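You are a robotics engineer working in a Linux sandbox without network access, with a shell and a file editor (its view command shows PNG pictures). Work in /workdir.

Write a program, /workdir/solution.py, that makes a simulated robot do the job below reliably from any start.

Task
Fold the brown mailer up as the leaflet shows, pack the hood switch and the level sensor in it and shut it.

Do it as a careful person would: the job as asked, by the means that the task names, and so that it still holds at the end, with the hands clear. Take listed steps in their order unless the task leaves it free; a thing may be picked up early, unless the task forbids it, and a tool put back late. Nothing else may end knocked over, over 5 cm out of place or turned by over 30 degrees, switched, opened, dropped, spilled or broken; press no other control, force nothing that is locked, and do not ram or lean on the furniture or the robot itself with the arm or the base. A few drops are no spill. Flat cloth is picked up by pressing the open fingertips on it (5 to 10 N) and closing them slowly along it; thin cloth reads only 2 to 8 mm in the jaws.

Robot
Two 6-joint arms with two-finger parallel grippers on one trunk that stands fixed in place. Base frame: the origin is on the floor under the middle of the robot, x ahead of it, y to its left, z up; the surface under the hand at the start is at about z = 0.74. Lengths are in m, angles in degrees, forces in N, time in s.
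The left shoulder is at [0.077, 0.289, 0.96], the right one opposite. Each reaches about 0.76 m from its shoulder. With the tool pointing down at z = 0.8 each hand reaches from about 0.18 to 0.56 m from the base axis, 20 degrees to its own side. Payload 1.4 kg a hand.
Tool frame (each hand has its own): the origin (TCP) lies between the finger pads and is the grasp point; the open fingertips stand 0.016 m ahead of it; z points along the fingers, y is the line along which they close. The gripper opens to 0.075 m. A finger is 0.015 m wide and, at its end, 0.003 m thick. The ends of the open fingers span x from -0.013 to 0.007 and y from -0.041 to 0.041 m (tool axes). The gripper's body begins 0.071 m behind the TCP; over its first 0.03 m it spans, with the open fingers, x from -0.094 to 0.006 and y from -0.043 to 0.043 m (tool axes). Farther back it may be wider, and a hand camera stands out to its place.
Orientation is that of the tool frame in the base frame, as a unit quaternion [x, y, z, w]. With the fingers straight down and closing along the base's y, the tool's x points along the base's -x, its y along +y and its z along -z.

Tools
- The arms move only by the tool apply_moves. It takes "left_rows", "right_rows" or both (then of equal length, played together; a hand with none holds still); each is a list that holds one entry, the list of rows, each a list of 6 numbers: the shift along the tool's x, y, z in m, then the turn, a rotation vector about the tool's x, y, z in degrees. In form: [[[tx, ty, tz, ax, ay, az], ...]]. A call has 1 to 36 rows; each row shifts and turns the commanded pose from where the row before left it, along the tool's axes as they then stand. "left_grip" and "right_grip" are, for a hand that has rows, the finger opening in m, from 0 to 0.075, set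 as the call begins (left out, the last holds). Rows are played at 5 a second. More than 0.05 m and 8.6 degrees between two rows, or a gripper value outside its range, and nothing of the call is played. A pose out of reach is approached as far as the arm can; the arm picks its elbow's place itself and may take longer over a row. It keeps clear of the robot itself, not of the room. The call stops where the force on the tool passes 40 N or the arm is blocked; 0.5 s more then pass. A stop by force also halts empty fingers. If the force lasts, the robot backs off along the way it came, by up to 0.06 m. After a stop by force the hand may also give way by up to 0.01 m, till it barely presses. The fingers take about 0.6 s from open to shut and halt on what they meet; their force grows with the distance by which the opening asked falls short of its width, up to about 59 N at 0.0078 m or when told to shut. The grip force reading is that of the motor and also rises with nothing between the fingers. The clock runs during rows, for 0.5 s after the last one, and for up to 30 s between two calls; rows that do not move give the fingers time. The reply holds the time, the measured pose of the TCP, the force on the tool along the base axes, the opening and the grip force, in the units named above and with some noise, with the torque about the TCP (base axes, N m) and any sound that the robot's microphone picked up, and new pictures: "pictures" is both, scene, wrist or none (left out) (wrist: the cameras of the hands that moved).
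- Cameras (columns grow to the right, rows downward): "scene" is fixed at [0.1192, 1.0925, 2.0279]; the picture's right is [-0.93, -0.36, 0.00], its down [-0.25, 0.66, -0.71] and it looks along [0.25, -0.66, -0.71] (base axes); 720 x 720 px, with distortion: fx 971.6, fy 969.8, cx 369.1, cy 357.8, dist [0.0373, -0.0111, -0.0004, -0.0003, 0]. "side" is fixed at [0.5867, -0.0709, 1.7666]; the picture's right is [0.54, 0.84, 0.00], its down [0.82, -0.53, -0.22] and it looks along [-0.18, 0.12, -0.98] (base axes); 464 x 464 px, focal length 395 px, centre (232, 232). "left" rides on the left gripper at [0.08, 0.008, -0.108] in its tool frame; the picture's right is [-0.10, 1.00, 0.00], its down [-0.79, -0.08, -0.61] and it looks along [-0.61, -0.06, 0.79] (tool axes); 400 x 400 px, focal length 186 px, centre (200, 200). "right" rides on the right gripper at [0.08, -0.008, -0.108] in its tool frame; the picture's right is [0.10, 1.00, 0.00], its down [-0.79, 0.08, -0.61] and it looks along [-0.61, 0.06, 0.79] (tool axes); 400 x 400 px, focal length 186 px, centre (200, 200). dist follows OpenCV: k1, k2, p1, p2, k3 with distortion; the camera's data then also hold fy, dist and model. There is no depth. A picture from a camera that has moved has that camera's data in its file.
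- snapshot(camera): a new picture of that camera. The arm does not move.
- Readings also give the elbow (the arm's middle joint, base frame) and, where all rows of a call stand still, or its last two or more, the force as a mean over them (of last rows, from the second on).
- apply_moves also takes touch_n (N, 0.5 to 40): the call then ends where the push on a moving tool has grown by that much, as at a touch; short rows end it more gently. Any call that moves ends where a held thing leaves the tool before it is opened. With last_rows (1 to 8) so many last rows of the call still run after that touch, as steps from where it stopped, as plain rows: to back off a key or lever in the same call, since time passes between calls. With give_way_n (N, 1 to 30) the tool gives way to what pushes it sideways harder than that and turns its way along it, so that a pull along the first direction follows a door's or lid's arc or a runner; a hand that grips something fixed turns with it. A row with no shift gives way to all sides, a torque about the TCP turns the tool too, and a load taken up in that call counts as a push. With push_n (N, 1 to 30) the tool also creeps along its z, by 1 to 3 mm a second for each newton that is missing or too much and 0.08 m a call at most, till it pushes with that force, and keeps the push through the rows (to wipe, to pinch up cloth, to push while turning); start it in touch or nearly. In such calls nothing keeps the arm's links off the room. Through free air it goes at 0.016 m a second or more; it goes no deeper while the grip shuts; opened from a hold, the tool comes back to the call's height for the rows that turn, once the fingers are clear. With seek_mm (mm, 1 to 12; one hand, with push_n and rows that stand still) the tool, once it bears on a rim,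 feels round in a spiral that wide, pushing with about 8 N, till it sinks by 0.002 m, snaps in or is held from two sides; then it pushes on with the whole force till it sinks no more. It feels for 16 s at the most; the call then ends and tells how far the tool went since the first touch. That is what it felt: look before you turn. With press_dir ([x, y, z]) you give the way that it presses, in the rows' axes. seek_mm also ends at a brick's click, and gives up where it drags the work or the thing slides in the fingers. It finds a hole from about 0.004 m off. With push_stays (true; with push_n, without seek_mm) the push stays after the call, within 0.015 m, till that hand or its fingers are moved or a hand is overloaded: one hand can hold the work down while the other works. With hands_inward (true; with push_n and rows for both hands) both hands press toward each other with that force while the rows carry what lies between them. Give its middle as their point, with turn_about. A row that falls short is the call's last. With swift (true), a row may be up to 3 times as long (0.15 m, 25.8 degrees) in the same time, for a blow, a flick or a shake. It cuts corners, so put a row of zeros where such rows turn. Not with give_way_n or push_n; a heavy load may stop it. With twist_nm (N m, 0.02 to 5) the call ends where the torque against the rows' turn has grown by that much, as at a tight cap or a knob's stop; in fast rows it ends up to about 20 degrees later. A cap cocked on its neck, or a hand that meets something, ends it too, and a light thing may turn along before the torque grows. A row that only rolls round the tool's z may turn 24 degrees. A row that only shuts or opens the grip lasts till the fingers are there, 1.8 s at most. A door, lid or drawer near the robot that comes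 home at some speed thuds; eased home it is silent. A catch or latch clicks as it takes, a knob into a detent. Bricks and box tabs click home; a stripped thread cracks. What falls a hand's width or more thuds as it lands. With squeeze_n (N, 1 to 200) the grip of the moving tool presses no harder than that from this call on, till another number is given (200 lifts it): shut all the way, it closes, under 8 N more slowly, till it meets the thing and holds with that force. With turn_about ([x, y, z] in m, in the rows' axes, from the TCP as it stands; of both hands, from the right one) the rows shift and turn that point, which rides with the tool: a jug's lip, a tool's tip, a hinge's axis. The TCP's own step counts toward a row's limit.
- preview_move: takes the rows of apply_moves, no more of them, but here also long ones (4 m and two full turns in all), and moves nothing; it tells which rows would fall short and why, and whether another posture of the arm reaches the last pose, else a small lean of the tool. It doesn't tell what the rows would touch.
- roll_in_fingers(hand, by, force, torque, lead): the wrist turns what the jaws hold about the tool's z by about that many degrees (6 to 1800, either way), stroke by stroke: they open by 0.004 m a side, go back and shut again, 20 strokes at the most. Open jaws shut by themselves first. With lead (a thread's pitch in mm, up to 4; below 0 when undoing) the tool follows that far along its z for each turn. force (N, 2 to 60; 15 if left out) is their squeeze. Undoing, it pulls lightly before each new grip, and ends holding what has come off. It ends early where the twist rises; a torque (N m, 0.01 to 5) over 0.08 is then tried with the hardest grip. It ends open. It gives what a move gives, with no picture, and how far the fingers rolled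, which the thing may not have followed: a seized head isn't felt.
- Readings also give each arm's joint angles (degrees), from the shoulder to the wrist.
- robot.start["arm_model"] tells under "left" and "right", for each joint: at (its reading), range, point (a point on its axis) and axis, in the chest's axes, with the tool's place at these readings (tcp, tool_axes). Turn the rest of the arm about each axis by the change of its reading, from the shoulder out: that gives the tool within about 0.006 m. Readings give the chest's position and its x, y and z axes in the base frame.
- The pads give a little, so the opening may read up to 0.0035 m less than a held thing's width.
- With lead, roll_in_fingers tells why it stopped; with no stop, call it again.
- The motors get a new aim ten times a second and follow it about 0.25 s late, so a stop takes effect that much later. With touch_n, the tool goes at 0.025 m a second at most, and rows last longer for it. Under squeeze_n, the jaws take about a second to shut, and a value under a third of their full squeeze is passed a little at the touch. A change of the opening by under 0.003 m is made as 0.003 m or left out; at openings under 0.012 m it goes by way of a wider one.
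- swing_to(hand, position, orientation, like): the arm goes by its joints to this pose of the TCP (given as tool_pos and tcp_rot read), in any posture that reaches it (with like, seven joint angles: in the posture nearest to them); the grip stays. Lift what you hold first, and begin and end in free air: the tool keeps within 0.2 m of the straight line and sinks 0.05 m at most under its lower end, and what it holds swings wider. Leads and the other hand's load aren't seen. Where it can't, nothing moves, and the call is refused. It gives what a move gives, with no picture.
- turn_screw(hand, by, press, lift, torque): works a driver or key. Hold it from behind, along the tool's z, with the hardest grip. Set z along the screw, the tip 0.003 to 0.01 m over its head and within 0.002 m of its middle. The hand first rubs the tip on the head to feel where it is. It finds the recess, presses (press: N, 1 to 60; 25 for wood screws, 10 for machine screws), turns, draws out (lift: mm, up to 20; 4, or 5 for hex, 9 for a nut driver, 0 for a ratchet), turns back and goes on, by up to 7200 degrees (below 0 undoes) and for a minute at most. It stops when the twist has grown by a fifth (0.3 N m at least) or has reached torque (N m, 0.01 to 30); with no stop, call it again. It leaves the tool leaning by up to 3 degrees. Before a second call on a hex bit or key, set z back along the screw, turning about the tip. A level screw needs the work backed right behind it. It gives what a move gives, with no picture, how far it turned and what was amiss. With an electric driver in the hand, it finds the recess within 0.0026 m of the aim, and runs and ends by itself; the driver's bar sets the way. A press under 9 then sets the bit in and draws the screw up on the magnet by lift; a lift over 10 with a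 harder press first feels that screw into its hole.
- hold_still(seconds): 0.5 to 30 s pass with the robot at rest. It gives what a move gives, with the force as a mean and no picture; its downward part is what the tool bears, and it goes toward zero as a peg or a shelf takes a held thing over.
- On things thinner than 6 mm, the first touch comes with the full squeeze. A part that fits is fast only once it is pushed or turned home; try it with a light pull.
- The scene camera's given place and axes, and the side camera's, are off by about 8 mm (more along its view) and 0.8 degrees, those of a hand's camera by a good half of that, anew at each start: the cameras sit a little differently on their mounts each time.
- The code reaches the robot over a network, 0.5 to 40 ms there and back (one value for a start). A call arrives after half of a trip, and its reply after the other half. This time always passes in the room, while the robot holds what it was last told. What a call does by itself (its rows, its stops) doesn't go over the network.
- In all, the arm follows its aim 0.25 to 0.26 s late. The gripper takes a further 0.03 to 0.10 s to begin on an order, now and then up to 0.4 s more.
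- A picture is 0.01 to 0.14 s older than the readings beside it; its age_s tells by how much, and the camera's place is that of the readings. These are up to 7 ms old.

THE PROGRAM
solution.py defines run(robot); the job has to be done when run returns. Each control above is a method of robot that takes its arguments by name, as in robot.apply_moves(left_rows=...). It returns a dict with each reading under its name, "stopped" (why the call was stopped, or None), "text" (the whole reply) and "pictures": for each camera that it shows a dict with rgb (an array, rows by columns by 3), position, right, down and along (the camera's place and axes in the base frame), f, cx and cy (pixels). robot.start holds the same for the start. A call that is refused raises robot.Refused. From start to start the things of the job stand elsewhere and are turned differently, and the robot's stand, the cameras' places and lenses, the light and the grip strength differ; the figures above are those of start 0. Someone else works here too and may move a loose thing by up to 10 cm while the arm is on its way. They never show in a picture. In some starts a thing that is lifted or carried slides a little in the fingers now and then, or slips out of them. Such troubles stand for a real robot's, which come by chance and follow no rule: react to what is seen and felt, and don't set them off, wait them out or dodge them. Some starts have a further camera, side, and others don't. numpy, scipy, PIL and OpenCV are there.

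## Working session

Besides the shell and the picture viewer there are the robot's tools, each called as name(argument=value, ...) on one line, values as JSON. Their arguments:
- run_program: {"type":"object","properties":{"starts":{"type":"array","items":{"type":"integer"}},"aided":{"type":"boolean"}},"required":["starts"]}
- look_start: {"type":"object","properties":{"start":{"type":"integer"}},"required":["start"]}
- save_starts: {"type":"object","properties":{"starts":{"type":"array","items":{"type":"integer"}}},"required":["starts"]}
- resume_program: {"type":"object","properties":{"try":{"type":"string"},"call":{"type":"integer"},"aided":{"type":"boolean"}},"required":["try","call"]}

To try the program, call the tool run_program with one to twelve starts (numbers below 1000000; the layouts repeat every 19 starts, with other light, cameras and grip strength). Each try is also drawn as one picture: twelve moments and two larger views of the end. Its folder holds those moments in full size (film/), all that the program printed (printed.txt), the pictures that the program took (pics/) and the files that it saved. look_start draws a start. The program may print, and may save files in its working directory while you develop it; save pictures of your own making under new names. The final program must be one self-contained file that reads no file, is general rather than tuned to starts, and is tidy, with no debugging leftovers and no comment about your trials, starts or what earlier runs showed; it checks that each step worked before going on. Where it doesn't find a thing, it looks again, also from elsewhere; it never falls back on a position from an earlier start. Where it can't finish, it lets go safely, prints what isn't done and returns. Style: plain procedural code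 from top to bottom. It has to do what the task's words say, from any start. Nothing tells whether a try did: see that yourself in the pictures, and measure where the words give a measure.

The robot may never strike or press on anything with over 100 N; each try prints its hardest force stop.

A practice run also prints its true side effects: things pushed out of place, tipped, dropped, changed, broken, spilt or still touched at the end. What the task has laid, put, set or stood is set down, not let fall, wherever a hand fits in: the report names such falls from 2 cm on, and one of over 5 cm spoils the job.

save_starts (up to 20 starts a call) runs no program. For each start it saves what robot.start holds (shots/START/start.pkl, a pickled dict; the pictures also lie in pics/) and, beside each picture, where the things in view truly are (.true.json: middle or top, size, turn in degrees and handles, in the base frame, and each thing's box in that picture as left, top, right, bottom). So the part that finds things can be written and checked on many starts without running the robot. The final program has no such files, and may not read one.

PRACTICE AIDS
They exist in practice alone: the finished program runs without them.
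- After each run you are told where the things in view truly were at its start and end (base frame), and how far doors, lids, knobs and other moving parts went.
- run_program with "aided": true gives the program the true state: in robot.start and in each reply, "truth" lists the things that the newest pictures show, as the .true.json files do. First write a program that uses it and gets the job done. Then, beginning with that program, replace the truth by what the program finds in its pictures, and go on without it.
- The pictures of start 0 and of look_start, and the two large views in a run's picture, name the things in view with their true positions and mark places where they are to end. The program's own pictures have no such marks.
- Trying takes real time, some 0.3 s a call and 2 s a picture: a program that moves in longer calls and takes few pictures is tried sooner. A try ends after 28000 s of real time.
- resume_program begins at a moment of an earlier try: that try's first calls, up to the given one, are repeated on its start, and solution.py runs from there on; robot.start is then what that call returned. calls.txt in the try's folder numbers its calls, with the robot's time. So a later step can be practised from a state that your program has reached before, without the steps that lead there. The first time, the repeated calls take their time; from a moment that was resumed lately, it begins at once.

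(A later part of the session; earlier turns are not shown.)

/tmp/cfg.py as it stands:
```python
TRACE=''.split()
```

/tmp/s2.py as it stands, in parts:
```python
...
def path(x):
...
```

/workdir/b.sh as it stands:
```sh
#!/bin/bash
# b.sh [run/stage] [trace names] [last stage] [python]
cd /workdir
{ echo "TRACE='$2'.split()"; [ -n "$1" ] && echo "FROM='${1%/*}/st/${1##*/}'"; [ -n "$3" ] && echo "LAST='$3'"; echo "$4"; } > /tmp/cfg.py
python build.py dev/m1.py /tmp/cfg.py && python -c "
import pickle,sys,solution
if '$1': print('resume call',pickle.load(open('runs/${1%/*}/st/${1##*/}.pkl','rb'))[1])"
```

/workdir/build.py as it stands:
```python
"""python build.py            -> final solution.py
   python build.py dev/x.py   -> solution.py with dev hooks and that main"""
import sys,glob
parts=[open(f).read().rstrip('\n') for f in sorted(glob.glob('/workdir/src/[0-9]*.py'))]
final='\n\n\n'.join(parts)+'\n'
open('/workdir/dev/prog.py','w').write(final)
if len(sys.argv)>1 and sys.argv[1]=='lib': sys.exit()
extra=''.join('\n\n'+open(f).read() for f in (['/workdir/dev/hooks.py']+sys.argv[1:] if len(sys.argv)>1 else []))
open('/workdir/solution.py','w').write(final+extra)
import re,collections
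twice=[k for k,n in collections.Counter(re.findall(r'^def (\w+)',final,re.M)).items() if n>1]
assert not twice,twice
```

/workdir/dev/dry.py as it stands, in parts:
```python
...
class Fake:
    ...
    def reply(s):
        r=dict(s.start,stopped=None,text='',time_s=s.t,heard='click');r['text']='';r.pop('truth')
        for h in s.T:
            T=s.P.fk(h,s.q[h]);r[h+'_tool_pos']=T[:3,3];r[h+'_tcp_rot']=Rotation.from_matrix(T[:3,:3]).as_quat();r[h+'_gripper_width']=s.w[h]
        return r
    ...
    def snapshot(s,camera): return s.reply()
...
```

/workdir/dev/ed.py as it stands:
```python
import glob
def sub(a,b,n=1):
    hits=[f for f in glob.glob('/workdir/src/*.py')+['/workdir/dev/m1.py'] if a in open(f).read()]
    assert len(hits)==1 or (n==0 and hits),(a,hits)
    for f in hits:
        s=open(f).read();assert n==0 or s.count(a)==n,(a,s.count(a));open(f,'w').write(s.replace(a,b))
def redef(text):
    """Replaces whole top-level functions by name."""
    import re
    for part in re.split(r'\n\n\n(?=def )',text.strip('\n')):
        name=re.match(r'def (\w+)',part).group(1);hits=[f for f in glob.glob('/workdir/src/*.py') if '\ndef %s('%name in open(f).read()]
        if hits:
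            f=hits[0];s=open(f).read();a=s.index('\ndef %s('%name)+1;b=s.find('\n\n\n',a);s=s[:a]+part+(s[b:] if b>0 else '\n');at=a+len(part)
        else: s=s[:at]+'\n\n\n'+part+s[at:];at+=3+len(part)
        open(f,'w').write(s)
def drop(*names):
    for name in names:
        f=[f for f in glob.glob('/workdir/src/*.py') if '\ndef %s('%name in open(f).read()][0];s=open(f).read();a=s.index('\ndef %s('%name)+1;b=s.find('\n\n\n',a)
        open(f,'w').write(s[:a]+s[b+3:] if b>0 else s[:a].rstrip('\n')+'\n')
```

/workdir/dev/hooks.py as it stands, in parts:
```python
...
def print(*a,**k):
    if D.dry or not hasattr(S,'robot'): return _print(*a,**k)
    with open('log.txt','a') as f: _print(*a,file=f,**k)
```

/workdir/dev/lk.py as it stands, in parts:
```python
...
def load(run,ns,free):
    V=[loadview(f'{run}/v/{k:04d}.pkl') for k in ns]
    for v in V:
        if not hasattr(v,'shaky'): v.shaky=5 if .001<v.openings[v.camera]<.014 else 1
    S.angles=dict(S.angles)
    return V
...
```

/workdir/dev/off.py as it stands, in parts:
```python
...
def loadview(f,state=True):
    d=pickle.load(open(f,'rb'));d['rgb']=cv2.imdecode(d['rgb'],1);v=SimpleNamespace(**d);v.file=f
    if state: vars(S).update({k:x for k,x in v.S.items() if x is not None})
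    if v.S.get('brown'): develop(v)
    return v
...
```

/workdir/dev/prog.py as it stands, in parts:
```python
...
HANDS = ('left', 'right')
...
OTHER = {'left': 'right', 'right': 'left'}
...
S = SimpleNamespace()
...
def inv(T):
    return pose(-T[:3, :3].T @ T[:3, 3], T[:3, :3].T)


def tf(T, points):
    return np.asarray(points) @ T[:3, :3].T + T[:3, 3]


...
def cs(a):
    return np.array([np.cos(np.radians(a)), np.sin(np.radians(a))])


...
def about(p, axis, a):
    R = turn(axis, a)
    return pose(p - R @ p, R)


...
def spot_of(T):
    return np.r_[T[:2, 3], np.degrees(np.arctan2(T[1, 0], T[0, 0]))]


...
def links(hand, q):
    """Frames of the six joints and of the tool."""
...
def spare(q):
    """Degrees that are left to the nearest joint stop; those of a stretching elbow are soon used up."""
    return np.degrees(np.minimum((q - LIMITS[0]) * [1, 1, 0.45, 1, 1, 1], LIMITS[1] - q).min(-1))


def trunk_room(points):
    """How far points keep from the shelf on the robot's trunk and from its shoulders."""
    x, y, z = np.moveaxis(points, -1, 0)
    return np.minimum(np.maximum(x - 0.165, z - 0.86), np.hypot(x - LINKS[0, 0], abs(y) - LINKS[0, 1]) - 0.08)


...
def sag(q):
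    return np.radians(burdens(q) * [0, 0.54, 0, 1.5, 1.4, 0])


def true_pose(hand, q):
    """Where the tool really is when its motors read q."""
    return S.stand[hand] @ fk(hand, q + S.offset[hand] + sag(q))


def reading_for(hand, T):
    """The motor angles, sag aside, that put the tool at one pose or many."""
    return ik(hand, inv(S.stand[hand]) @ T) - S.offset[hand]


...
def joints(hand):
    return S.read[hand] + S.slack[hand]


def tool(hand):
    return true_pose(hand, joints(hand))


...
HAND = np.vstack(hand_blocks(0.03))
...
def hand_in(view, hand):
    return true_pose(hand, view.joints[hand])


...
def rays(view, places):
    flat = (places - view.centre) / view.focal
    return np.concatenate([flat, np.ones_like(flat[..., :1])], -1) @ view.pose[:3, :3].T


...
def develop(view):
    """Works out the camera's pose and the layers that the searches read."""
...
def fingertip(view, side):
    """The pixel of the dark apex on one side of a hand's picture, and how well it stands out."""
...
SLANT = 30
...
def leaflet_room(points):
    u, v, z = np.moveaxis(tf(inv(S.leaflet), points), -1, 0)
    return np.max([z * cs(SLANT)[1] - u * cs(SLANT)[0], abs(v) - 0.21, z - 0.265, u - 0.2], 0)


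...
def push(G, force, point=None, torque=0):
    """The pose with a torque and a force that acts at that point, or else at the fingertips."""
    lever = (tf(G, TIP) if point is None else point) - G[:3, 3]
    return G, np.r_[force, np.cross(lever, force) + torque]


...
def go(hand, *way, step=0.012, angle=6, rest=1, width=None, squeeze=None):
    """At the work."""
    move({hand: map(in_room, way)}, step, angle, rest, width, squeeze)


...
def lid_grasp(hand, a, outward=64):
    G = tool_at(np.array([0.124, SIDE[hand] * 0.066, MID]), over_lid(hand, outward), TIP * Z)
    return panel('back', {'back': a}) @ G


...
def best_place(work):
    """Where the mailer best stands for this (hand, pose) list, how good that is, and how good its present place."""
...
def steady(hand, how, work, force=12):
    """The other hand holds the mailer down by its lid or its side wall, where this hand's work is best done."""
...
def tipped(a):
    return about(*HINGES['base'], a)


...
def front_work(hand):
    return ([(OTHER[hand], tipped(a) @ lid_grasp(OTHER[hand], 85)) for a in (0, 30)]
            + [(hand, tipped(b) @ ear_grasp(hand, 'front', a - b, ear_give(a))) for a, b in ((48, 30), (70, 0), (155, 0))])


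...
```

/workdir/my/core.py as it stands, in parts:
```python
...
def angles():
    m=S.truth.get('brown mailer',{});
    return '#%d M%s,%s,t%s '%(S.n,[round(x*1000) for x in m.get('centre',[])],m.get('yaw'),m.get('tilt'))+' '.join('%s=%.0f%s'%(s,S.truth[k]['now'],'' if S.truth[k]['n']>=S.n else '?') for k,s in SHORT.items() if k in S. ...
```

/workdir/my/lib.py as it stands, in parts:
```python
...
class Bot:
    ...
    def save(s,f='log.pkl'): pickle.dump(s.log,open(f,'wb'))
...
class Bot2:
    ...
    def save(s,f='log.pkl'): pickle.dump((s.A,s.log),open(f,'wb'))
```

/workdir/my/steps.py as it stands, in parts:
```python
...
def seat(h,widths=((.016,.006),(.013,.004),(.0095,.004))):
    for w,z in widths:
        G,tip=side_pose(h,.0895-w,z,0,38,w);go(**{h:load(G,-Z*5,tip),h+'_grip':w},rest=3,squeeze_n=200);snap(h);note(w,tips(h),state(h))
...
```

View /workdir/runs/118_start36/film.png

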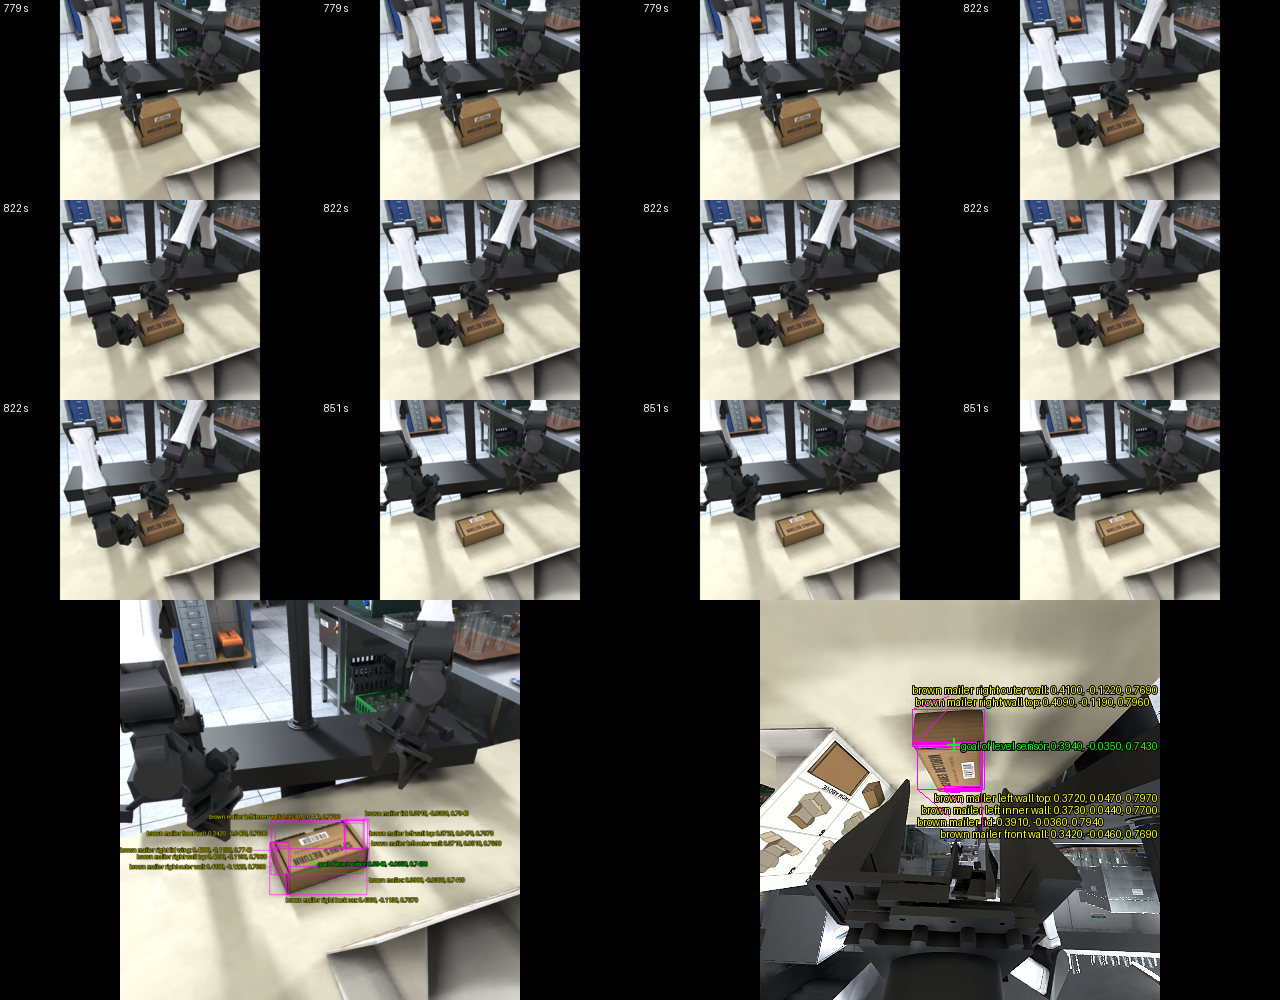

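```bash
cd /workdir && cat > /tmp/a.py <<'E'
import sys,pickle,glob,numpy as np
sys.path.insert(0,'/workdir/dev');import prog as P
np.set_printoptions(precision=0,suppress=True,linewidth=200)
s=pickle.load(open('/workdir/runs/104_start36/st/frontr.pkl','rb'))[0];vars(P.S).update(s)
print({h:np.degrees(P.S.offset[h]) for h in P.HANDS})
for n in (17,16):
    P.S.leaflet=pickle.load(open(f'/tmp/S{n+19}.pkl','rb'))['leaflet']
    for name in ('back_work','front_work','side_work'):
        P.S.angles=dict.fromkeys(P.NAMES,0.);P.S.angles.update(back=0 if name[0]=='b' else 88,front=88*(name[0]=='s'))
        for h in P.HANDS:
            w=getattr(P,name)(h);T,good,_=P.best_place(w)
            C=[P.tf(T@G,P.HAND) for _,G in w]
            print(n,name,h,P.spot_of(T)*[1000,1000,1],round(good),'joint',min((round(P.spare(P.reading_for(k,T@G))),i) for i,(k,G) in enumerate(w)),'trunk',min((round(P.trunk_room(c).min()*1000),i) for i,c in enumerate(C)),'leaf',min((round(P.leaflet_room(c).min()*1000),i) for i,c in enumerate(C)))
E
python /tmp/a.py
```

```text
{'left': array([ 0.,  1., -0.,  1.,  1., -0.]), 'right': array([-0.,  1., -0., -1., -0., -2.])}
17 back_work left [301. -81.  -1.] 15 joint (19, 6) trunk (24, 6) leaf (92, 4)
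17 back_work right [256.  94.  10.] 12 joint (15, 6) trunk (20, 6) leaf (123, 1)
17 front_work left [ 360. -105.  -12.] 15 joint (18, 2) trunk (50, 2) leaf (71, 4)
17 front_work right [356. 106.  11.] 15 joint (18, 2) trunk (43, 2) leaf (23, 1)
17 side_work left [ 382. -134.   -6.] 12 joint (15, 3) trunk (21, 4) leaf (16, 8)
17 side_work right [405.  63.   4.] 19 joint (24, 0) trunk (38, 4) leaf (24, 0)
16 back_work left [278. -88.  -6.] 14 joint (17, 6) trunk (22, 6) leaf (126, 1)
16 back_work right [306.  74.  -0.] 15 joint (19, 6) trunk (25, 6) leaf (103, 4)
16 front_work left [ 360. -105.  -12.] 15 joint (18, 2) trunk (50, 2) leaf (48, 1)
16 front_work right [351. 112.  11.] 15 joint (19, 2) trunk (39, 2) leaf (98, 4)
16 side_work left [421. -62.  -1.] 19 joint (24, 2) trunk (50, 4) leaf (33, 2)
16 side_work right [396.  68.   1.] 16 joint (19, 4) trunk (24, 4) leaf (20, 8)
```

```bash
cd /workdir && cat > /tmp/a.py <<'E'
import sys,pickle,glob,numpy as np
sys.path.insert(0,'/workdir/dev');import prog as P
np.set_printoptions(precision=0,suppress=True,linewidth=200)
run='/workdir/runs/104_start36'
s=pickle.load(open(run+'/st/frontr.pkl','rb'))[0];vars(P.S).update(s)
for m in pickle.load(open(f'{run}/moves.pkl','rb')):
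    T=P.true_pose(m['h'],m['q']);C=P.tf(T,P.HAND);r=P.leaflet_room(C)
    if r.min()<.03: print(m['n'],m['h'][0],m['who'][1],round(r.min()*1000),P.HAND[r.argmin()]*1000,P.tf(P.inv(P.S.leaflet),C[r.argmin()])*1000,'wrist',round(r[40:48].min()*1000),m['w'],m['F'])
E
python /tmp/a.py | head -20
```

```text
133 l release 21 [-94.  48. -90.] [ 51. 127. 131.] wrist 21 0.0024 [9.3, 3.1, -0.7]
158 l release 1 [-94.  48. -90.] [ 61. 130. 107.] wrist 1 0.002 [3.1, 0.6, -0.4]
178 l raise_front 6 [-94.  48. -90.] [ 52. 139. 102.] wrist 6 0.002 [-8.5, -5.6, 4.6]
194 l steady 29 [ 100.   22. -128.] [ -6. 184.  47.] wrist 55 0.002 [-5.6, 0.0, 3.6]
195 l steady 29 [ 100.   22. -128.] [ -6. 186.  47.] wrist 54 0.002 [-3.6, -1.5, 11.6]
219 l release 28 [100.  22. -95.] [-12. 159.  35.] wrist 53 0.002 [-2.4, -0.2, 0.2]
221 l release 22 [100.  22. -95.] [ 20. 232.  69.] wrist 30 0.0496 [-10.1, -4.6, 1.8]
243 l push_ear 22 [-94.  48. -60.] [  8. -37.  59.] wrist 22 0.0 [2.7, -0.9, 2.9]
244 l push_ear 21 [-94.  48. -60.] [-19. -83.  10.] wrist 21 0.0 [-11.2, 5.0, 4.7]
267 l get_under_side 26 [-94.  48. -60.] [-23.  -7.  12.] wrist 26 0.0 [2.7, 3.1, 3.3]
303 l steady 24 [100.  22. -95.] [ -9. 156.  32.] wrist 55 0.0024 [1.3, -0.8, 2.1]
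304 l steady 27 [100.  22. -95.] [-14. 158.  31.] wrist 57 0.0024 [7.8, 3.3, 5.2]
379 l steady 28 [ 100.   22. -128.] [ -3. 112.  50.] wrist 65 0.0024 [-7.0, 2.6, 5.1]
380 l steady 28 [ 100.   22. -128.] [ -5. 114.  48.] wrist 64 0.0024 [3.3, 3.1, 15.8]
467 l release 26 [100.  22. -95.] [16. 73. 79.] wrist 64 0.0496 [-0.1, 0.2, -4.7]
```

```bash
cd /workdir && sed -n 1,60p dev/hooks.py | cut -c1-220; cat > /tmp/x.py <<'E'
def raise_front(hand):
    holder, back = OTHER[hand], S.angles['back']
    steady(hand, 'lid', front_work(hand), 8)
    try:
        for a in (0,10,20,24,27,30,33):
            go(holder, push(tipped(a) @ lid_grasp(holder, back), -3 * Z, X * 0.049), step=0.025, angle=5)
            C=tf(tool(holder),HAND);print(a,np.degrees(joints(holder)).round(),np.degrees(S.lag[holder]).round(1),round(leaflet_room(C).min(),3),S.reply[holder+'_contact_force'])
    except Trouble as t: print(S.reply['text'][:500])
    from PIL import Image
    Image.fromarray(S.robot.snapshot(camera='scene')['pictures']['scene']['rgb']).save('scene.png')
    raise Enough
E
./b.sh 104_start36/frontr "" "" "$(cat /tmp/x.py)"
```

```text
# ================================================================ development hooks
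import pickle,os,time
D=SimpleNamespace(n=0,truth={},views=0,log=[],dry=False)
TRUE={'front':'front wall','back':'back wall','lid':'lid','tuck':'tuck flap'}
CENTRE={'base':(0,0),'front':(-76.3,0),'back':(76.7,0),'lid':(151.4,0),'tuck':(222.8,0)}
for _h,_s in SIDE.items():
    TRUE.update({_h+' front ear':_h+' front ear',_h+' back ear':_h+' back ear',_h+' wing':_h+' lid wing',_h+' outer':_h+' outer wall',_h+' top':_h+' wall top',_h+' inner':_h+' inner wall'})
    CENTRE.update({_h+' front ear':(-75,106.1*_s),_h+' back ear':(75,106.1*_s),_h+' outer':(0,116*_s),_h+' top':(0,146.8*_s),_h+' inner':(0,176.8*_s),_h+' wing':(151.8,96.6*_s)})
def learn(r):
    if 'truth' in r and r['truth']: D.truth.update({t['name'].replace('brown mailer ',''):dict(t,n=D.n) for t in r['truth']})
class Proxy:
    def __init__(s,robot): s._r=robot;s.start=robot.start;s.Refused=robot.Refused;learn(robot.start)
    def __getattr__(s,k):
        f=getattr(s._r,k)
        def call(**kw):
            try: r=f(**kw)
            finally: D.n+=1
            learn(r)
            if r.get('stopped') and 'left the tool' not in r['stopped']: print('#%d STOP'%D.n,r['stopped'][:110])
            if 'out of reach' in r['text']: print('#%d SHORT'%D.n,[l[:260] for l in r['text'].split('\n') if 'out of reach' in l],r['left_joint angles'],r['right_joint angles'])
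            return r
        return call
def short(k): return ''.join(w[0] for w in k.split()) if ' ' in k else {'front':'F','back':'B'}.get(k,k)
def truth_state(truth=None):
    truth=truth or D.truth;n=max(t['n'] for k,t in truth.items() if k in TRUE.values());A={k:truth[v]['now'] for k,v in TRUE.items() if v in truth};P=[];Q=[]
    A['base']=truth['brown mailer'].get('tilt',0) if truth.get('brown mailer',{}).get('n')==n else 0
    for k,v in dict(TRUE,base='brown mailer').items():
        if v in truth and truth[v]['n']==n: P.append(tf(panel(k,A),np.r_[CENTRE[k],1.4]/1000)[:2]);Q.append(truth[v]['centre'][:2])
    P=np.array(P);Q=np.array(Q);p=P-P.mean(0);q=Q-Q.mean(0)
    a=np.degrees(np.arctan2((p[:,0]*q[:,1]-p[:,1]*q[:,0]).sum(),(p*q).sum()))
    return on_table(*(Q.mean(0)-turn(Z,a)[:2,:2]@P.mean(0)),a),A
_snap=snap
def snap(camera):
    v=_snap(camera)
    if not D.dry:
        os.makedirs('v',exist_ok=True);v.n=D.n
        d=dict(vars(v),truth=dict(D.truth),S={k:getattr(S,k,None) for k in('offset','mount','stand','seat','errors','M','angles','brown')});d['rgb']=cv2.imencode('.png',v.rgb)[1]
        pickle.dump(d,open('v/%04d.pkl'%D.n,'wb'))
    return v
def checkpoint(name):
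    if D.dry: return
    os.makedirs('st',exist_ok=True);d={k:v for k,v in vars(S).items() if k!='robot'};d['reply']={k:v for k,v in S.reply.items() if k not in('pictures','truth')}
    pickle.dump((d,D.n,D.truth),open('st/%s.pkl'%name,'wb'))
def restore(robot,f):
    d,D.n,D.truth=pickle.load(open('/workdir/runs/'+f,'rb'));vars(S).update(d);S.robot=Proxy(robot)
_print=print
def print(*a,**k):
    if D.dry or not hasattr(S,'robot'): return _print(*a,**k)
    with open('log.txt','a') as f: _print(*a,file=f,**k)
resume call 90
```

resume_program(try="104_start36", call=90, aided=true)

```text
start 36: the program ran to its end; ended at 168 s after 15 calls; force stops 0; side effects: returns box lid is still touched; returns box left dust is still touched; picture: runs/120_start36/film.png
truly, at the start (base frame, m): brown mailer middle [0.246, 0.059, 0.741], turned -80.0 degrees; hood switch middle [0.269, 0.34, 0.748], turned -92.0 degrees; brown mailer inside top [0.25, 0.059, 0.743], turned -80.0 degrees; level sensor middle [0.395, -0.221, 0.748], turned -101.0 degrees; brown mailer right back ear middle [0.338, -0.033, 0.741], turned to 0.0 degrees (shut 90.0, open 0.0); brown mailer right wall top middle [0.271, -0.086, 0.741], turned to -0.0 degrees (shut 90.0, open 0.0); brown mailer right inner wall middle [0.277, -0.116, 0.741], turned to -0.0 degrees (shut 90.0, open 0.0); brown mailer right outer wall middle [0.266, -0.056, 0.741], turned to -0.0 degrees (shut 90.0, open 0.0); brown mailer right lid wing middle [0.412, -0.011, 0.741], turned to 0.0 degrees (shut 90.0, open 0.0); brown mailer right front ear middle [0.19, -0.059, 0.741], turned to -0.0 degrees (shut 90.0, open 0.0); brown mailer back wall middle [0.322, 0.072, 0.741], turned to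 -0.0 degrees (shut 90.0, open 0.0); brown mailer left back ear middle [0.302, 0.176, 0.741], turned to 0.0 degrees (shut 90.0, open 0.0); brown mailer left lid wing middle [0.379, 0.18, 0.741], turned to 0.0 degrees (shut 90.0, open 0.0); brown mailer lid middle [0.395, 0.085, 0.741], turned to -0.0 degrees (shut 90.0, open 0.0); brown mailer left wall top middle [0.221, 0.203, 0.741], turned to -0.0 degrees (shut 90.0, open 0.0); brown mailer left inner wall middle [0.216, 0.233, 0.741], turned to -0.0 degrees (shut 90.0, open 0.0)
truly, at the end (base frame, m): brown mailer middle [0.361, 0.114, 0.748], turned -80.0 degrees; hood switch middle [0.335, 0.473, 0.748], turned -64.0 degrees; brown mailer inside top [0.365, 0.115, 0.749], turned -80.0 degrees; level sensor middle [0.338, -0.473, 0.748], turned -141.0 degrees; brown mailer left lid wing middle [0.434, 0.225, 0.835], turned to 0.0 degrees (shut 90.0, open 0.0); brown mailer left back ear middle [0.405, 0.229, 0.764], turned to -9.8 degrees (shut 90.0, open 0.0); brown mailer lid middle [0.45, 0.129, 0.835], turned to 1.9 degrees (shut 90.0, open 0.0); brown mailer back wall middle [0.42, 0.124, 0.767], turned to 72.7 degrees (shut 90.0, open 0.0); brown mailer left outer wall middle [0.342, 0.229, 0.748], turned to 1.0 degrees (shut 90.0, open 0.0); brown mailer tuck flap middle [0.477, 0.134, 0.901], turned to -1.2 degrees (shut 90.0, open 0.0); brown mailer left wall top middle [0.337, 0.259, 0.749], turned to 0.3 degrees (shut 90.0, open 0.0); brown mailer left inner wall middle [0.332, 0.289, 0.75], turned to 0.1 degrees (shut 90.0, open 0.0); brown mailer right lid wing middle [0.466, 0.034, 0.835], turned to -1.4 degrees (shut 90.0, open 0.0); brown mailer right inner wall middle [0.39, -0.06, 0.75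], turned to 0.7 degrees (shut 90.0, open 0.0); brown mailer left front ear middle [0.27, 0.207, 0.758], turned to 0.8 degrees (shut 90.0, open 0.0); brown mailer right wall top middle [0.385, -0.03, 0.749], turned to 1.1 degrees (shut 90.0, open 0.0)
truly, parts that move: brown mailer right back ear turns from 90 (shut) to 0 (open) degrees: 0 at the start, -25.6 to 37.2 on the way, -2.5 at the end; brown mailer right wall top turns from 90 (shut) to 0 (open) degrees: -0 at the start, -0 to 2.6 on the way, 1.1 at the end; brown mailer right inner wall turns from 90 (shut) to 0 (open) degrees: -0 at the start, -0 to 0.7 on the way, 0.7 at the end; brown mailer right outer wall turns from 90 (shut) to 0 (open) degrees: -0 at the start, -0 to 6.6 on the way, 0.7 at the end; brown mailer right lid wing turns from 90 (shut) to 0 (open) degrees: 0 at the start, -3.2 to 0.1 on the way, -1.4 at the end; brown mailer right front ear turns from 90 (shut) to 0 (open) degrees: -0 at the start, -0 to 5.7 on the way, 1.4 at the end; brown mailer back wall turns from 90 (shut) to 0 (open) degrees: -0 at the start, -0 to 145.5 on the way, 72.7 at the end; brown mailer left back ear turns from 90 (shut) to 0 (open) degrees: 0 at the start, -24.2 to 0 on the way, -9.8 at the end
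#104 STOP stopped in row 4 (left hand): the arm was blocked (forearm on something outside); the commanded pose is now th
right_gripper_width: 0.074
```

```bash
cd /workdir && cat runs/120_start36/log.txt | cut -c1-300
```

```text
-- frontr 90
#93 154s  0.81 [253 79 19] e[0 -1 -0.0]
#101 164s  0.88 [353 109 10] e[-0 1 0.1]
0 [ -5.  28. 124.  22.  25. -78.] [-0.8  1.8 -1.   2.   1.7 -1. ] 0.078 [-5.9, -5.3, 4.5]
10 [ -5.  36. 111.  38.  25. -79.] [-0.7  2.1 -1.4  1.6  1.7 -1.4] 0.071 [-6.9, -6.5, 3.0]
#104 STOP stopped in row 4 (left hand): the arm was blocked (forearm on something outside); the commanded pose is now th
time_s: 168.3
left_tool_pos: [0.4273, 0.2034, 0.8168]
left_tcp_rot: [0.454, 0.703, -0.461, 0.296]
left_contact_force: [4.0, 3.2, -0.3]
left_moment: [0.1, 0.07, -0.07]
left_gripper_width: 0.002
left_gripper_force: 54.5
left_joint angles: [-5.9, 44.9, 0.0, 96.8, 51.9, 24.2, -80.5]
left_elbow: [0.265, 0.3211, 1.1472]
right_tool_pos: [0.3704, -0.0742, 0.9124]
right_tcp_rot: [-0.659, 0.688, 0.231, 0.195]
right_contact_force: [0.8, -0.3, -0.7]
right_moment: [0.02, 0.01, 0.0]
right_gripper_width: 0.074
```

```bash
cd /workdir && python -c "
from PIL import Image
im=Image.open('runs/120_start36/scene.png');im.crop((200,100,720,720)).save('/tmp/s.png')"
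```

```text
(no output)
```

View /tmp/s.png

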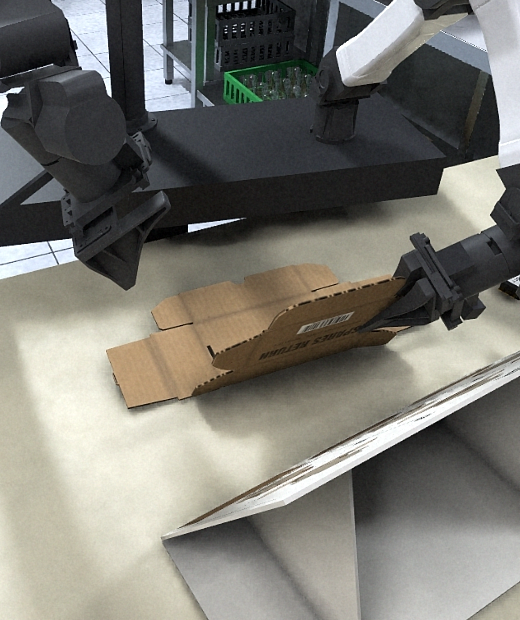

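```bash
cd /workdir && cat > /tmp/a.py <<'E'
import sys,pickle,glob,numpy as np
sys.path.insert(0,'/workdir/dev');import prog as P
np.set_printoptions(precision=0,suppress=True,linewidth=200)
def show(tag,h,q):
    L=[P.S.stand[h]@F for F in P.links(h,q+P.S.offset[h]+P.sag(q))]
    print(tag,*[P.tf(P.inv(P.S.leaflet),L[k][:3,3])*1000 for k in (3,4)],'room',np.array([P.leaflet_room(L[k][:3,3]) for k in (3,4)])*1000,'j4',L[3][:3,3]*1000)
vars(P.S).update(pickle.load(open('/workdir/runs/104_start36/st/frontr.pkl','rb'))[0])
show('blocked','left',np.radians([-5.9,44.9,96.8,51.9,24.2,-80.5]));show('b1','left',np.radians([-6,49,90,58,23,-80]));show('ok','left',np.radians([-8,67,71,85,24,-86]))
vars(P.S).update(pickle.load(open('/workdir/runs/119_start73/st/frontr.pkl','rb'))[0])
show('73','right',np.radians([8,57,84,30,41,49]))
E
python /tmp/a.py; ls runs/120_start36/film runs/120_start36/pics shots/36/pics | tr '\n' ' '; grep -h STOP runs/*/log.txt | grep -o 'blocked[^;]*' | sort | uniq -c
```

```text
blocked [  6. 223. 251.] [-12. 226. 179.] room [120. 100.] j4 [467. 342. 991.]
b1 [ 26. 219. 247.] [  3. 224. 176.] room [101.  85.] j4 [487. 344. 987.]
ok [ 74. 226. 180.] [ 24. 234. 126.] room [26. 43.] j4 [531. 365. 920.]
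73 [ -38. -103.  213.] [-24. -97. 141.] room [140.  92.] j4 [ 486. -241.  953.]
runs/120_start36/film: 00_0s.png 01_11s.png 02_28s.png 03_44s.png 04_56s.png 05_70s.png 06_91s.png 07_103s.png 08_119s.png 09_137s.png 10_166s.png 11_168s.png  runs/120_start36/pics: 112_right.json 112_right.png 114_left.json 114_left.png 115_right.json 115_right.png 123_left.json 123_left.png 124_right.json 124_right.png 129_scene.json 129_scene.png       4 blocked
      1 blocked (forearm on something outside)ls: cannot access 'shots/36/pics': No such file or directory
```

```bash
cd /workdir && ls runs/104_start36/pics | head -24 | tr '\n' ' '; python -c "
from PIL import Image
import glob
fs=sorted(glob.glob('runs/104_start36/pics/*left.png'))
im=Image.new('RGB',(1200,400))
for i,f in enumerate([fs[1],fs[2],'runs/120_start36/pics/124_right.png']): im.paste(Image.open(f),(400*i,0))
im.save('/tmp/s.png')"
```

```text
000_left.json 000_left.png 000_right.json 000_right.png 000_scene.json 000_scene.png 000_side.json 000_side.png 002_left.json 002_left.png 003_right.json 003_right.png 005_left.json 005_left.png 006_right.json 006_right.png 009_left.json 009_left.png 010_right.json 010_right.png 014_left.json 014_left.png 016_left.json 016_left.png 
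```

View /tmp/s.png

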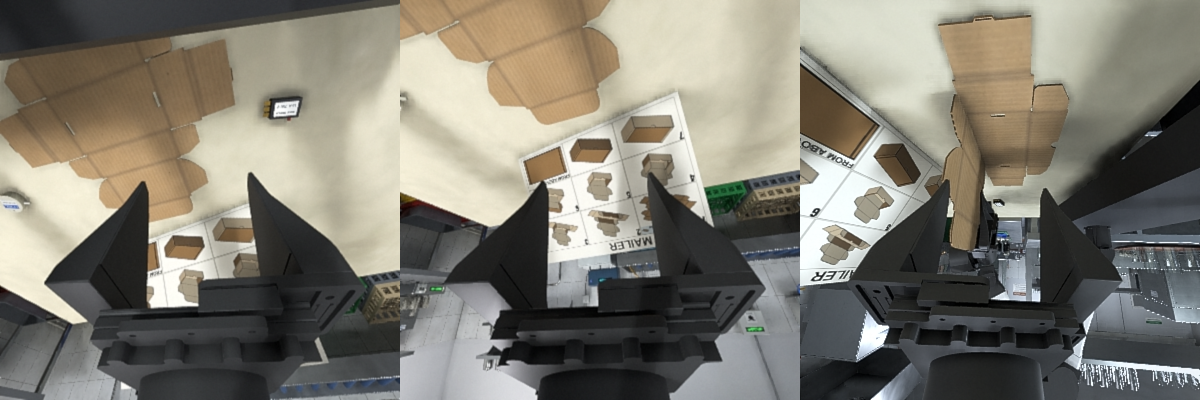

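```bash
cd /workdir && cat > /tmp/a.py <<'E'
import sys,pickle,glob,numpy as np
sys.path.insert(0,'/workdir/dev');import prog as P
np.set_printoptions(precision=0,suppress=True,linewidth=200)
def room(p):
    u,v,z=P.tf(P.inv(P.S.leaflet),p);d=np.array([-u,abs(v)-.21,z-.265]);return (np.linalg.norm(np.maximum(d,0))+min(0,d.max()))*1000
for run in sorted(glob.glob('/workdir/runs/104_*')+glob.glob('/workdir/runs/119_*')):
    vars(P.S).update(pickle.load(open(glob.glob(f'{run}/st/front?.pkl')[0],'rb'))[0]);R=[]
    for m in pickle.load(open(f'{run}/moves.pkl','rb')):
        h,q=m['h'],m['q'];L=[P.S.stand[h]@F for F in P.links(h,q+P.S.offset[h]+P.sag(q))]
        R.append((round(room(L[3][:3,3])),round(room(L[4][:3,3])),m['n'],m['who'][1],P.tf(P.inv(P.S.leaflet),L[3][:3,3])*1000))
    R.sort(key=lambda r:r[0])
    if R[0][0]<50: print(run[-2:],*R[:3],'| j5',min(R,key=lambda r:r[1])[1:4])
E
python /tmp/a.py | sed 's/array//g'
```

```text
36 (5, 12, 133, 'release', ([ 55., 215., 215.])) (7, 16, 158, 'release', ([ 79., 217., 191.])) (8, 13, 107, 'release', ([ 26., 218., 244.])) | j5 (-5, 221, 'release')
73 (28, 17, 165, 'push_ear', ([ -28., -113.,  249.])) (31, 18, 139, 'push_ear', ([ -31., -114.,  250.])) (37, 23, 141, 'clear_hands', ([ -37., -104.,  218.])) | j5 (13, 143, 'clear_hands')
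```

```bash
cd /workdir && PYTHONPATH=dev python - <<'E'
from ed import *
redef('''
def leaflet_room(points, slant=SLANT):
    """How far points keep from the leaflet's stand, its face taken to slant so much."""
    u, v, z = np.moveaxis(tf(inv(S.leaflet), points), -1, 0)
    return np.max([z * cs(slant)[1] - u * cs(slant)[0], abs(v) - 0.21, z - 0.265, u - 0.2], 0)


def ease(hand, T):
    """How freely the hand takes each pose, in degrees to the joints' stops and mm to what stands about."""
    q, corners = reading_for(hand, T), HAND @ np.swapaxes(T[..., :3, :3], -1, -2) + T[..., None, :3, 3]
    room = np.minimum(trunk_room(corners) - 0.005, leaflet_room(corners) - 0.008).min(-1)
    forearm = leaflet_room(links(hand, q)[3][..., :3, 3], 0) - 0.03
    return np.minimum(spare(q), np.minimum(room, forearm) * 1000)
''')
E
python build.py lib; cat > /tmp/a.py <<'E'
import sys,pickle,glob,time,numpy as np
sys.path.insert(0,'/workdir/dev');import prog as P
np.set_printoptions(precision=0,suppress=True,linewidth=200)
s=pickle.load(open('/workdir/runs/104_start36/st/frontr.pkl','rb'))[0];vars(P.S).update(s)
t=time.time()
for n in (17,16,18):
    P.S.leaflet=pickle.load(open(f'/tmp/S{n+19}.pkl','rb'))['leaflet']
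    for name in ('front_work','side_work','first_flaps_work','last_flaps_work'):
        P.S.angles=dict.fromkeys(P.NAMES,0.);P.S.angles.update(back=88,front=88*(name!='front_work'))
        if 'flaps' in name: P.S.angles.update({k:90 for k in P.NAMES if k.split()[-1] in('ear','outer','top','inner')})
        for h in P.HANDS:
            w=getattr(P,name)(h);T,good,_=P.best_place(w)
            C=[P.tf(T@G,P.HAND) for _,G in w]
            if good<14: print(n,name,h,P.spot_of(T)*[1000,1000,1],round(good),'joint',min((round(P.spare(P.reading_for(k,T@G))),i) for i,(k,G) in enumerate(w)),'trunk',min((round(P.trunk_room(c).min()*1000),i) for i,c in enumerate(C)),'leaf',min((round(P.leaflet_room(c).min()*1000),i) for i,c in enumerate(C)),'ease',min((round(P.ease(k,T@G)),i) for i,(k,G) in enumerate(w)))
print((time.time()-t)/24)
E
python /tmp/a.py
```

```text
17 side_work left [ 379. -148.   -7.] 9 joint (12, 3) trunk (19, 4) leaf (21, 8) ease (12, 3)
17 first_flaps_work left [419. -17.  10.] 12 joint (16, 2) trunk (22, 11) leaf (26, 6) ease (16, 2)
17 first_flaps_work right [407. -60.  -1.] 11 joint (15, 2) trunk (23, 11) leaf (42, 9) ease (15, 2)
17 last_flaps_work right [378. -65. -18.] 13 joint (16, 2) trunk (26, 5) leaf (58, 6) ease (16, 2)
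16 front_work left [336. -90. -18.] 14 joint (17, 2) trunk (47, 2) leaf (82, 1) ease (17, 2)
16 side_work right [393.  85.   1.] 14 joint (17, 4) trunk (22, 4) leaf (26, 8) ease (17, 4)
16 first_flaps_work left [414.  73.   4.] 11 joint (14, 6) trunk (25, 11) leaf (52, 8) ease (14, 6)
16 first_flaps_work right [421. -15. -10.] 12 joint (16, 2) trunk (24, 11) leaf (43, 6) ease (16, 2)
16 last_flaps_work left [385.  17.  15.] 13 joint (17, 2) trunk (26, 5) leaf (61, 6) ease (15, 7)
18 first_flaps_work left [415.  29.   5.] 11 joint (14, 6) trunk (24, 11) leaf (53, 8) ease (14, 6)
18 first_flaps_work right [422. -18. -11.] 12 joint (16, 2) trunk (24, 11) leaf (44, 8) ease (16, 2)
0.18253138661384583
```

```bash
cd /workdir && cat dev/off.py | cut -c1-200; cat > /tmp/a.py <<'E'
import sys,pickle,glob,time,numpy as np
sys.path.insert(0,'/workdir/dev');import prog as P
np.set_printoptions(precision=1,suppress=True,linewidth=200)
for n in (66,73,67):
  for st in ('asideh','front?'):
    s=pickle.load(open(glob.glob(f'/workdir/runs/119_start{n}/st/{st}.pkl')[0],'rb'))[0]
    if n==66 or st[0]=='f':
      for h in P.HANDS: print(n,h[0],s['errors'][h],s['seat'][h][:3,3]*1000,round(s['brown'][h],2))
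E
python /tmp/a.py; python -c "
from PIL import Image
import glob
im=Image.new('RGB',(1200,400))
fs=sorted(glob.glob('runs/119_start66/pics/0[45]*.png'))
for i,f in enumerate([fs[0],fs[1],fs[5]]): im.paste(Image.open(f),(400*i,0))
im.save('/tmp/s.png')"
```

```text
"""Offline helpers."""
import sys,glob,pickle,os,subprocess;sys.path[:0]=['/workdir/dev','/workdir/my']
subprocess.run([sys.executable,'/workdir/build.py','lib'])
exec(compile(open('/workdir/dev/prog.py').read(),'/workdir/dev/prog.py','exec'));exec(compile(open('/workdir/dev/hooks.py').read(),'/workdir/dev/hooks.py','exec'))
np.set_printoptions(precision=3,suppress=True,linewidth=170)
def loadview(f,state=True):
    d=pickle.load(open(f,'rb'));d['rgb']=cv2.imdecode(d['rgb'],1);v=SimpleNamespace(**d);v.file=f
    if state: vars(S).update({k:x for k,x in v.S.items() if x is not None})
    if v.S.get('brown'): develop(v)
    return v
def views(run): return [loadview(f) for f in sorted(glob.glob(f'/workdir/runs/{run}/v/*.pkl'))]
def mont(ims,cols,out='/workdir/my/a.png',size=None,labels=None):
    ims=[np.ascontiguousarray(np.dstack([i]*3) if i.ndim==2 else i).astype(np.uint8) for i in ims]
    if size: ims=[cv2.resize(i,(size,size*i.shape[0]//i.shape[1]),interpolation=cv2.INTER_AREA if size<i.shape[1] else cv2.INTER_CUBIC) for i in ims]
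    for i,l in zip(ims,labels or []): cv2.putText(i,str(l),(3,14),0,.45,(255,255,0),1)
    ims+=[0*ims[0]]*(-len(ims)%cols)
    cv2.imwrite(out,np.vstack([np.hstack(ims[k:k+cols]) for k in range(0,len(ims),cols)])[...,::-1])
def true_eye(v,M,A,reaches=(20,14,9,6,4,3,3)):
    """Camera pose from the picture alone."""
    develop(v);v.pose=M@inv(S.M)@v.pose;F=frames_of(M,A)
    for r in reaches:
        e=outline(v,F);d,w,W=measure(v,e,r);J=np.c_[-W@loose(v.pose[:3,3],.02,5),np.ones(len(d))*.003];x=np.zeros(7)
        for k in range(6): p=J.T*w/((r/6)**2+(d-J@x)**2);x=np.linalg.solve(p@J+np.eye(7),p@d)
        v.pose=moved(v.pose,np.r_[x[:3]*.02,np.radians(x[3:6]*5)])
    v.H=(W.T*w)@W
    return v.pose,np.median(abs(d)),len(d),x[6]*.3
def overlay(v,M,A,k=2,col=((0,0,255),(255,0,0))):
    im=cv2.resize(v.rgb,None,fx=k,fy=k,interpolation=cv2.INTER_CUBIC);e=outline(v,frames_of(M,A))
    for p,b in zip(e.place,e.backed): cv2.circle(im,tuple(int(x) for x in np.round((p+.5)*k-.5)),1,col[int(b)],-1)
    return im
66 l [-0.1  0.1 -0.3 -0.   0.2 -0.8  0.6 -0.1  0.2  0.4 -0.3  0.  -0.4  0.   0.   0.9 -0.2  0.2] [  77.3    2.6 -110.1] 0.47
66 r [ 1.5 -1.3 -1.2  0.1 -0.2  1.2 -0.6 -0.1  1.9  0.9 -1.9  0.3  0.2  0.  -1.9  0.1  0.2  0.2] [  74.    -7.7 -104.5] 0.53
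66 l [-1.2 -0.8 -0.5 -0.  -0.1 -1.1  0.7  0.8  1.  -0.5 -1.8  0.2 -0.5  0.  -0.1  0.6  0.2  0.2] [  77.3    2.6 -110.1] 0.47
66 r [ 0.7 -1.6 -0.8 -0.1 -0.2  1.5 -0.7  0.8  2.1  1.2 -2.2  0.1  3.6  1.1 -2.7 -0.5  1.  -0.5] [  74.    -7.7 -104.5] 0.53
73 l [-0.9 -0.3 -0.2 -0.8 -2.3  0.1  0.4 -0.2  0.6 -0.5  0.1  0.2  4.8  2.1 -1.8 -0.5  1.2 -1.5] [  81.5    4.7 -104.8] 0.52
73 r [ 0.  -0.4 -0.3 -1.1  1.5 -1.8 -0.4 -0.2  0.4  0.9  0.2  0.  -0.2 -0.4  0.  -0.1  0.1 -0.1] [  82.1   -3.5 -108.1] 0.59
67 l [-1.3  0.2 -0.4 -0.9 -1.2 -0.3  0.9 -0.5 -0.8  0.6  0.3  0.2  0.1 -0.1  0.8 -0.6  0.9  0.1] [  71.    12.3 -100.6] 0.68
67 r [ 1.  -0.2  0.1  1.2  1.8 -0.6 -0.9 -0.5  1.1 -0.   0.1  0.2  0.  -0.2 -0.6  0.4 -0.7  0. ] [  74.4   -8.7 -107.3] 0.6
```

View /tmp/s.png

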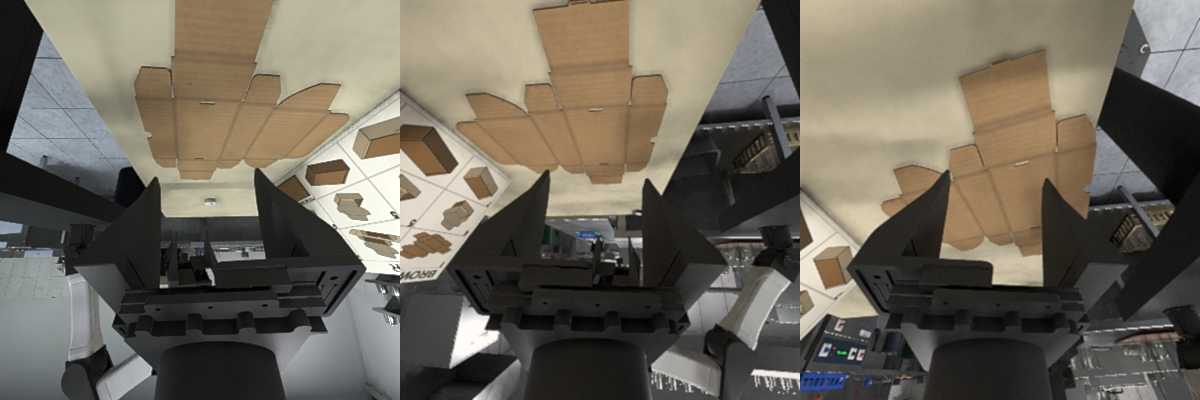

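```bash
cd /workdir && cat > /tmp/a.py <<'E'
exec(open('/workdir/dev/off.py').read())
np.set_printoptions(precision=1)
for run in sorted(glob.glob('/workdir/runs/104_*')+glob.glob('/workdir/runs/119_*')):
    V=[loadview(f,False) if 0 else pickle.load(open(f,'rb')) for f in sorted(glob.glob(run+'/v/*.pkl'))[:40]]
    vars(S).update(pickle.load(open(glob.glob(run+'/st/front?.pkl')[0],'rb'))[0]);out=[]
    for h in HANDS:
        R=[]
        for d in V:
            if d['camera']!=h or d['openings'][h]<.074: continue
            v=SimpleNamespace(**d);v.rgb=cv2.imdecode(d['rgb'],1);develop(v)
            a,b=rays(v,np.array([fingertip(v,s) for s in(-1,1)]))@hand_in(v,h)[:3,:3];dd=np.linalg.lstsq(np.c_[-a,b],Y*.0796,rcond=None)[0]
            R.append(np.r_[np.linalg.norm(np.c_[-a,b]@dd-Y*.0796),[.0059,0,.0157]-np.c_[a,b]@dd/2-S.seat[h][:3,3]]*1000)
        R=np.array(R);out+=[h[0],R[:3,0],np.median(R,0)]
    print(run[-2:],*out)
E
python /tmp/a.py
```

```text
36 l [ 0.2 14.5  0.1] [ 0.8 -0.6 -0.1  1.2] r [ 0.5 25.1  0.5] [ 11.2 -29.2  -4.4  32.4]
40 l [0.8 0.1 5.5] [ 3.1 -1.5 -0.1 -0.7] r [0.1 8.5 0.1] [ 0.4 -0.   0.5 -0.1]
57 l [0.3 8.1 0.7] [4.8 0.3 0.6 0.4] r [0.1 0.3 0.2] [ 0.3  0.3 -0.5  0.3]
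60 l [0.2 0.1 0.5] [ 1.1  1.  -0.5  0.4] r [0.2 2.6 0.1] [ 0.3 -1.3 -1.4  0.5]
61 l [0.4 0.3 0.1] [ 0.5  0.1 -0.2  0.4] r [0.1 0.9 0.3] [ 0.6 -0.8  0.2  0.2]
63 l [0.3 6.3 0.1] [0.7 0.1 0.  1.5] r [0.3 0.  0.4] [ 1.  -4.5  0.8  7.8]
64 l [0.5 2.7 0.3] [ 2.7  0.5 -1.3  0.1] r [0.7 5.7 0.2] [ 2.1 -3.7 -0.2  4.9]
65 l [ 0.1 18.6  5. ] [ 0.5 -2.1 -0.1  1.1] r [0.  0.1 0. ] [0.1 0.2 0.1 0.4]
66 l [ 0.1  0.5 19. ] [ 2.8 -3.1  1.   4.9] r [1.9 4.6 0. ] [ 3.3 -8.2  0.3  6.9]
67 l [0.6 4.  6.1] [ 7.3 -2.3 -0.4 -0.1] r [0.1 0.2 0.2] [0.5 0.6 0.5 0.7]
68 l [ 0.3  0.3 15. ] [ 6.5 -0.2 -0.7 -0.7] r [3.7 3.  0.6] [ 12.3 -14.5  -0.9  12.8]
69 l [0.4 0.4 7.7] [ 1.5 -5.9  0.   2.2] r [0.2 0.3 0.4] [ 15.3 -32.9  -4.2  34.7]
70 l [0.3 8.1 2.4] [10.9 -0.7 -1.3 -1.5] r [0.9 0.5 0.7] [1.  0.1 0.7 0.2]
71 l [0.8 1.2 0.7] [ 2.5 -5.6 -0.5  0.2] r [0.5 0.6 0. ] [  0.9 -11.    0.3   0.9]
72 l [0.8 9.5 0.1] [ 3.2 -6.8  0.5  0.4] r [ 0.2 18.9  0.2] [ 16.7 -18.4  -1.7  17.6]
73 l [2.3 0.2 2.7] [ 2.7 -1.3  0.5 -0.8] r [0.2 5.8 0.2] [ 3.1 -7.3 -6.5  5.9]
75 l [0.2 0.1 0. ] [  4.5 -17.7   1.1  24.6] r [ 0.8 22.8  0.5] [ 22.4 -20.8  -3.5  26.6]
82 l [ 0.1 11.3  3.1] [ 7.   0.2 -0.9 -9.6] r [0.5 0.1 0.4] [ 1.4 -2.6  0.5  1.8]
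83 l [0.1 0.6 0. ] [ 2.1 -1.4  0.  -0.8] r [0.9 2.8 0.3] [  2.  -12.4  -0.    0.3]
84 l [0.4 0.4 9. ] [  7.1 -14.1  -0.5   9.1] r [0.1 0.4 0.2] [  8.9 -10.8  -1.1   6.6]
```

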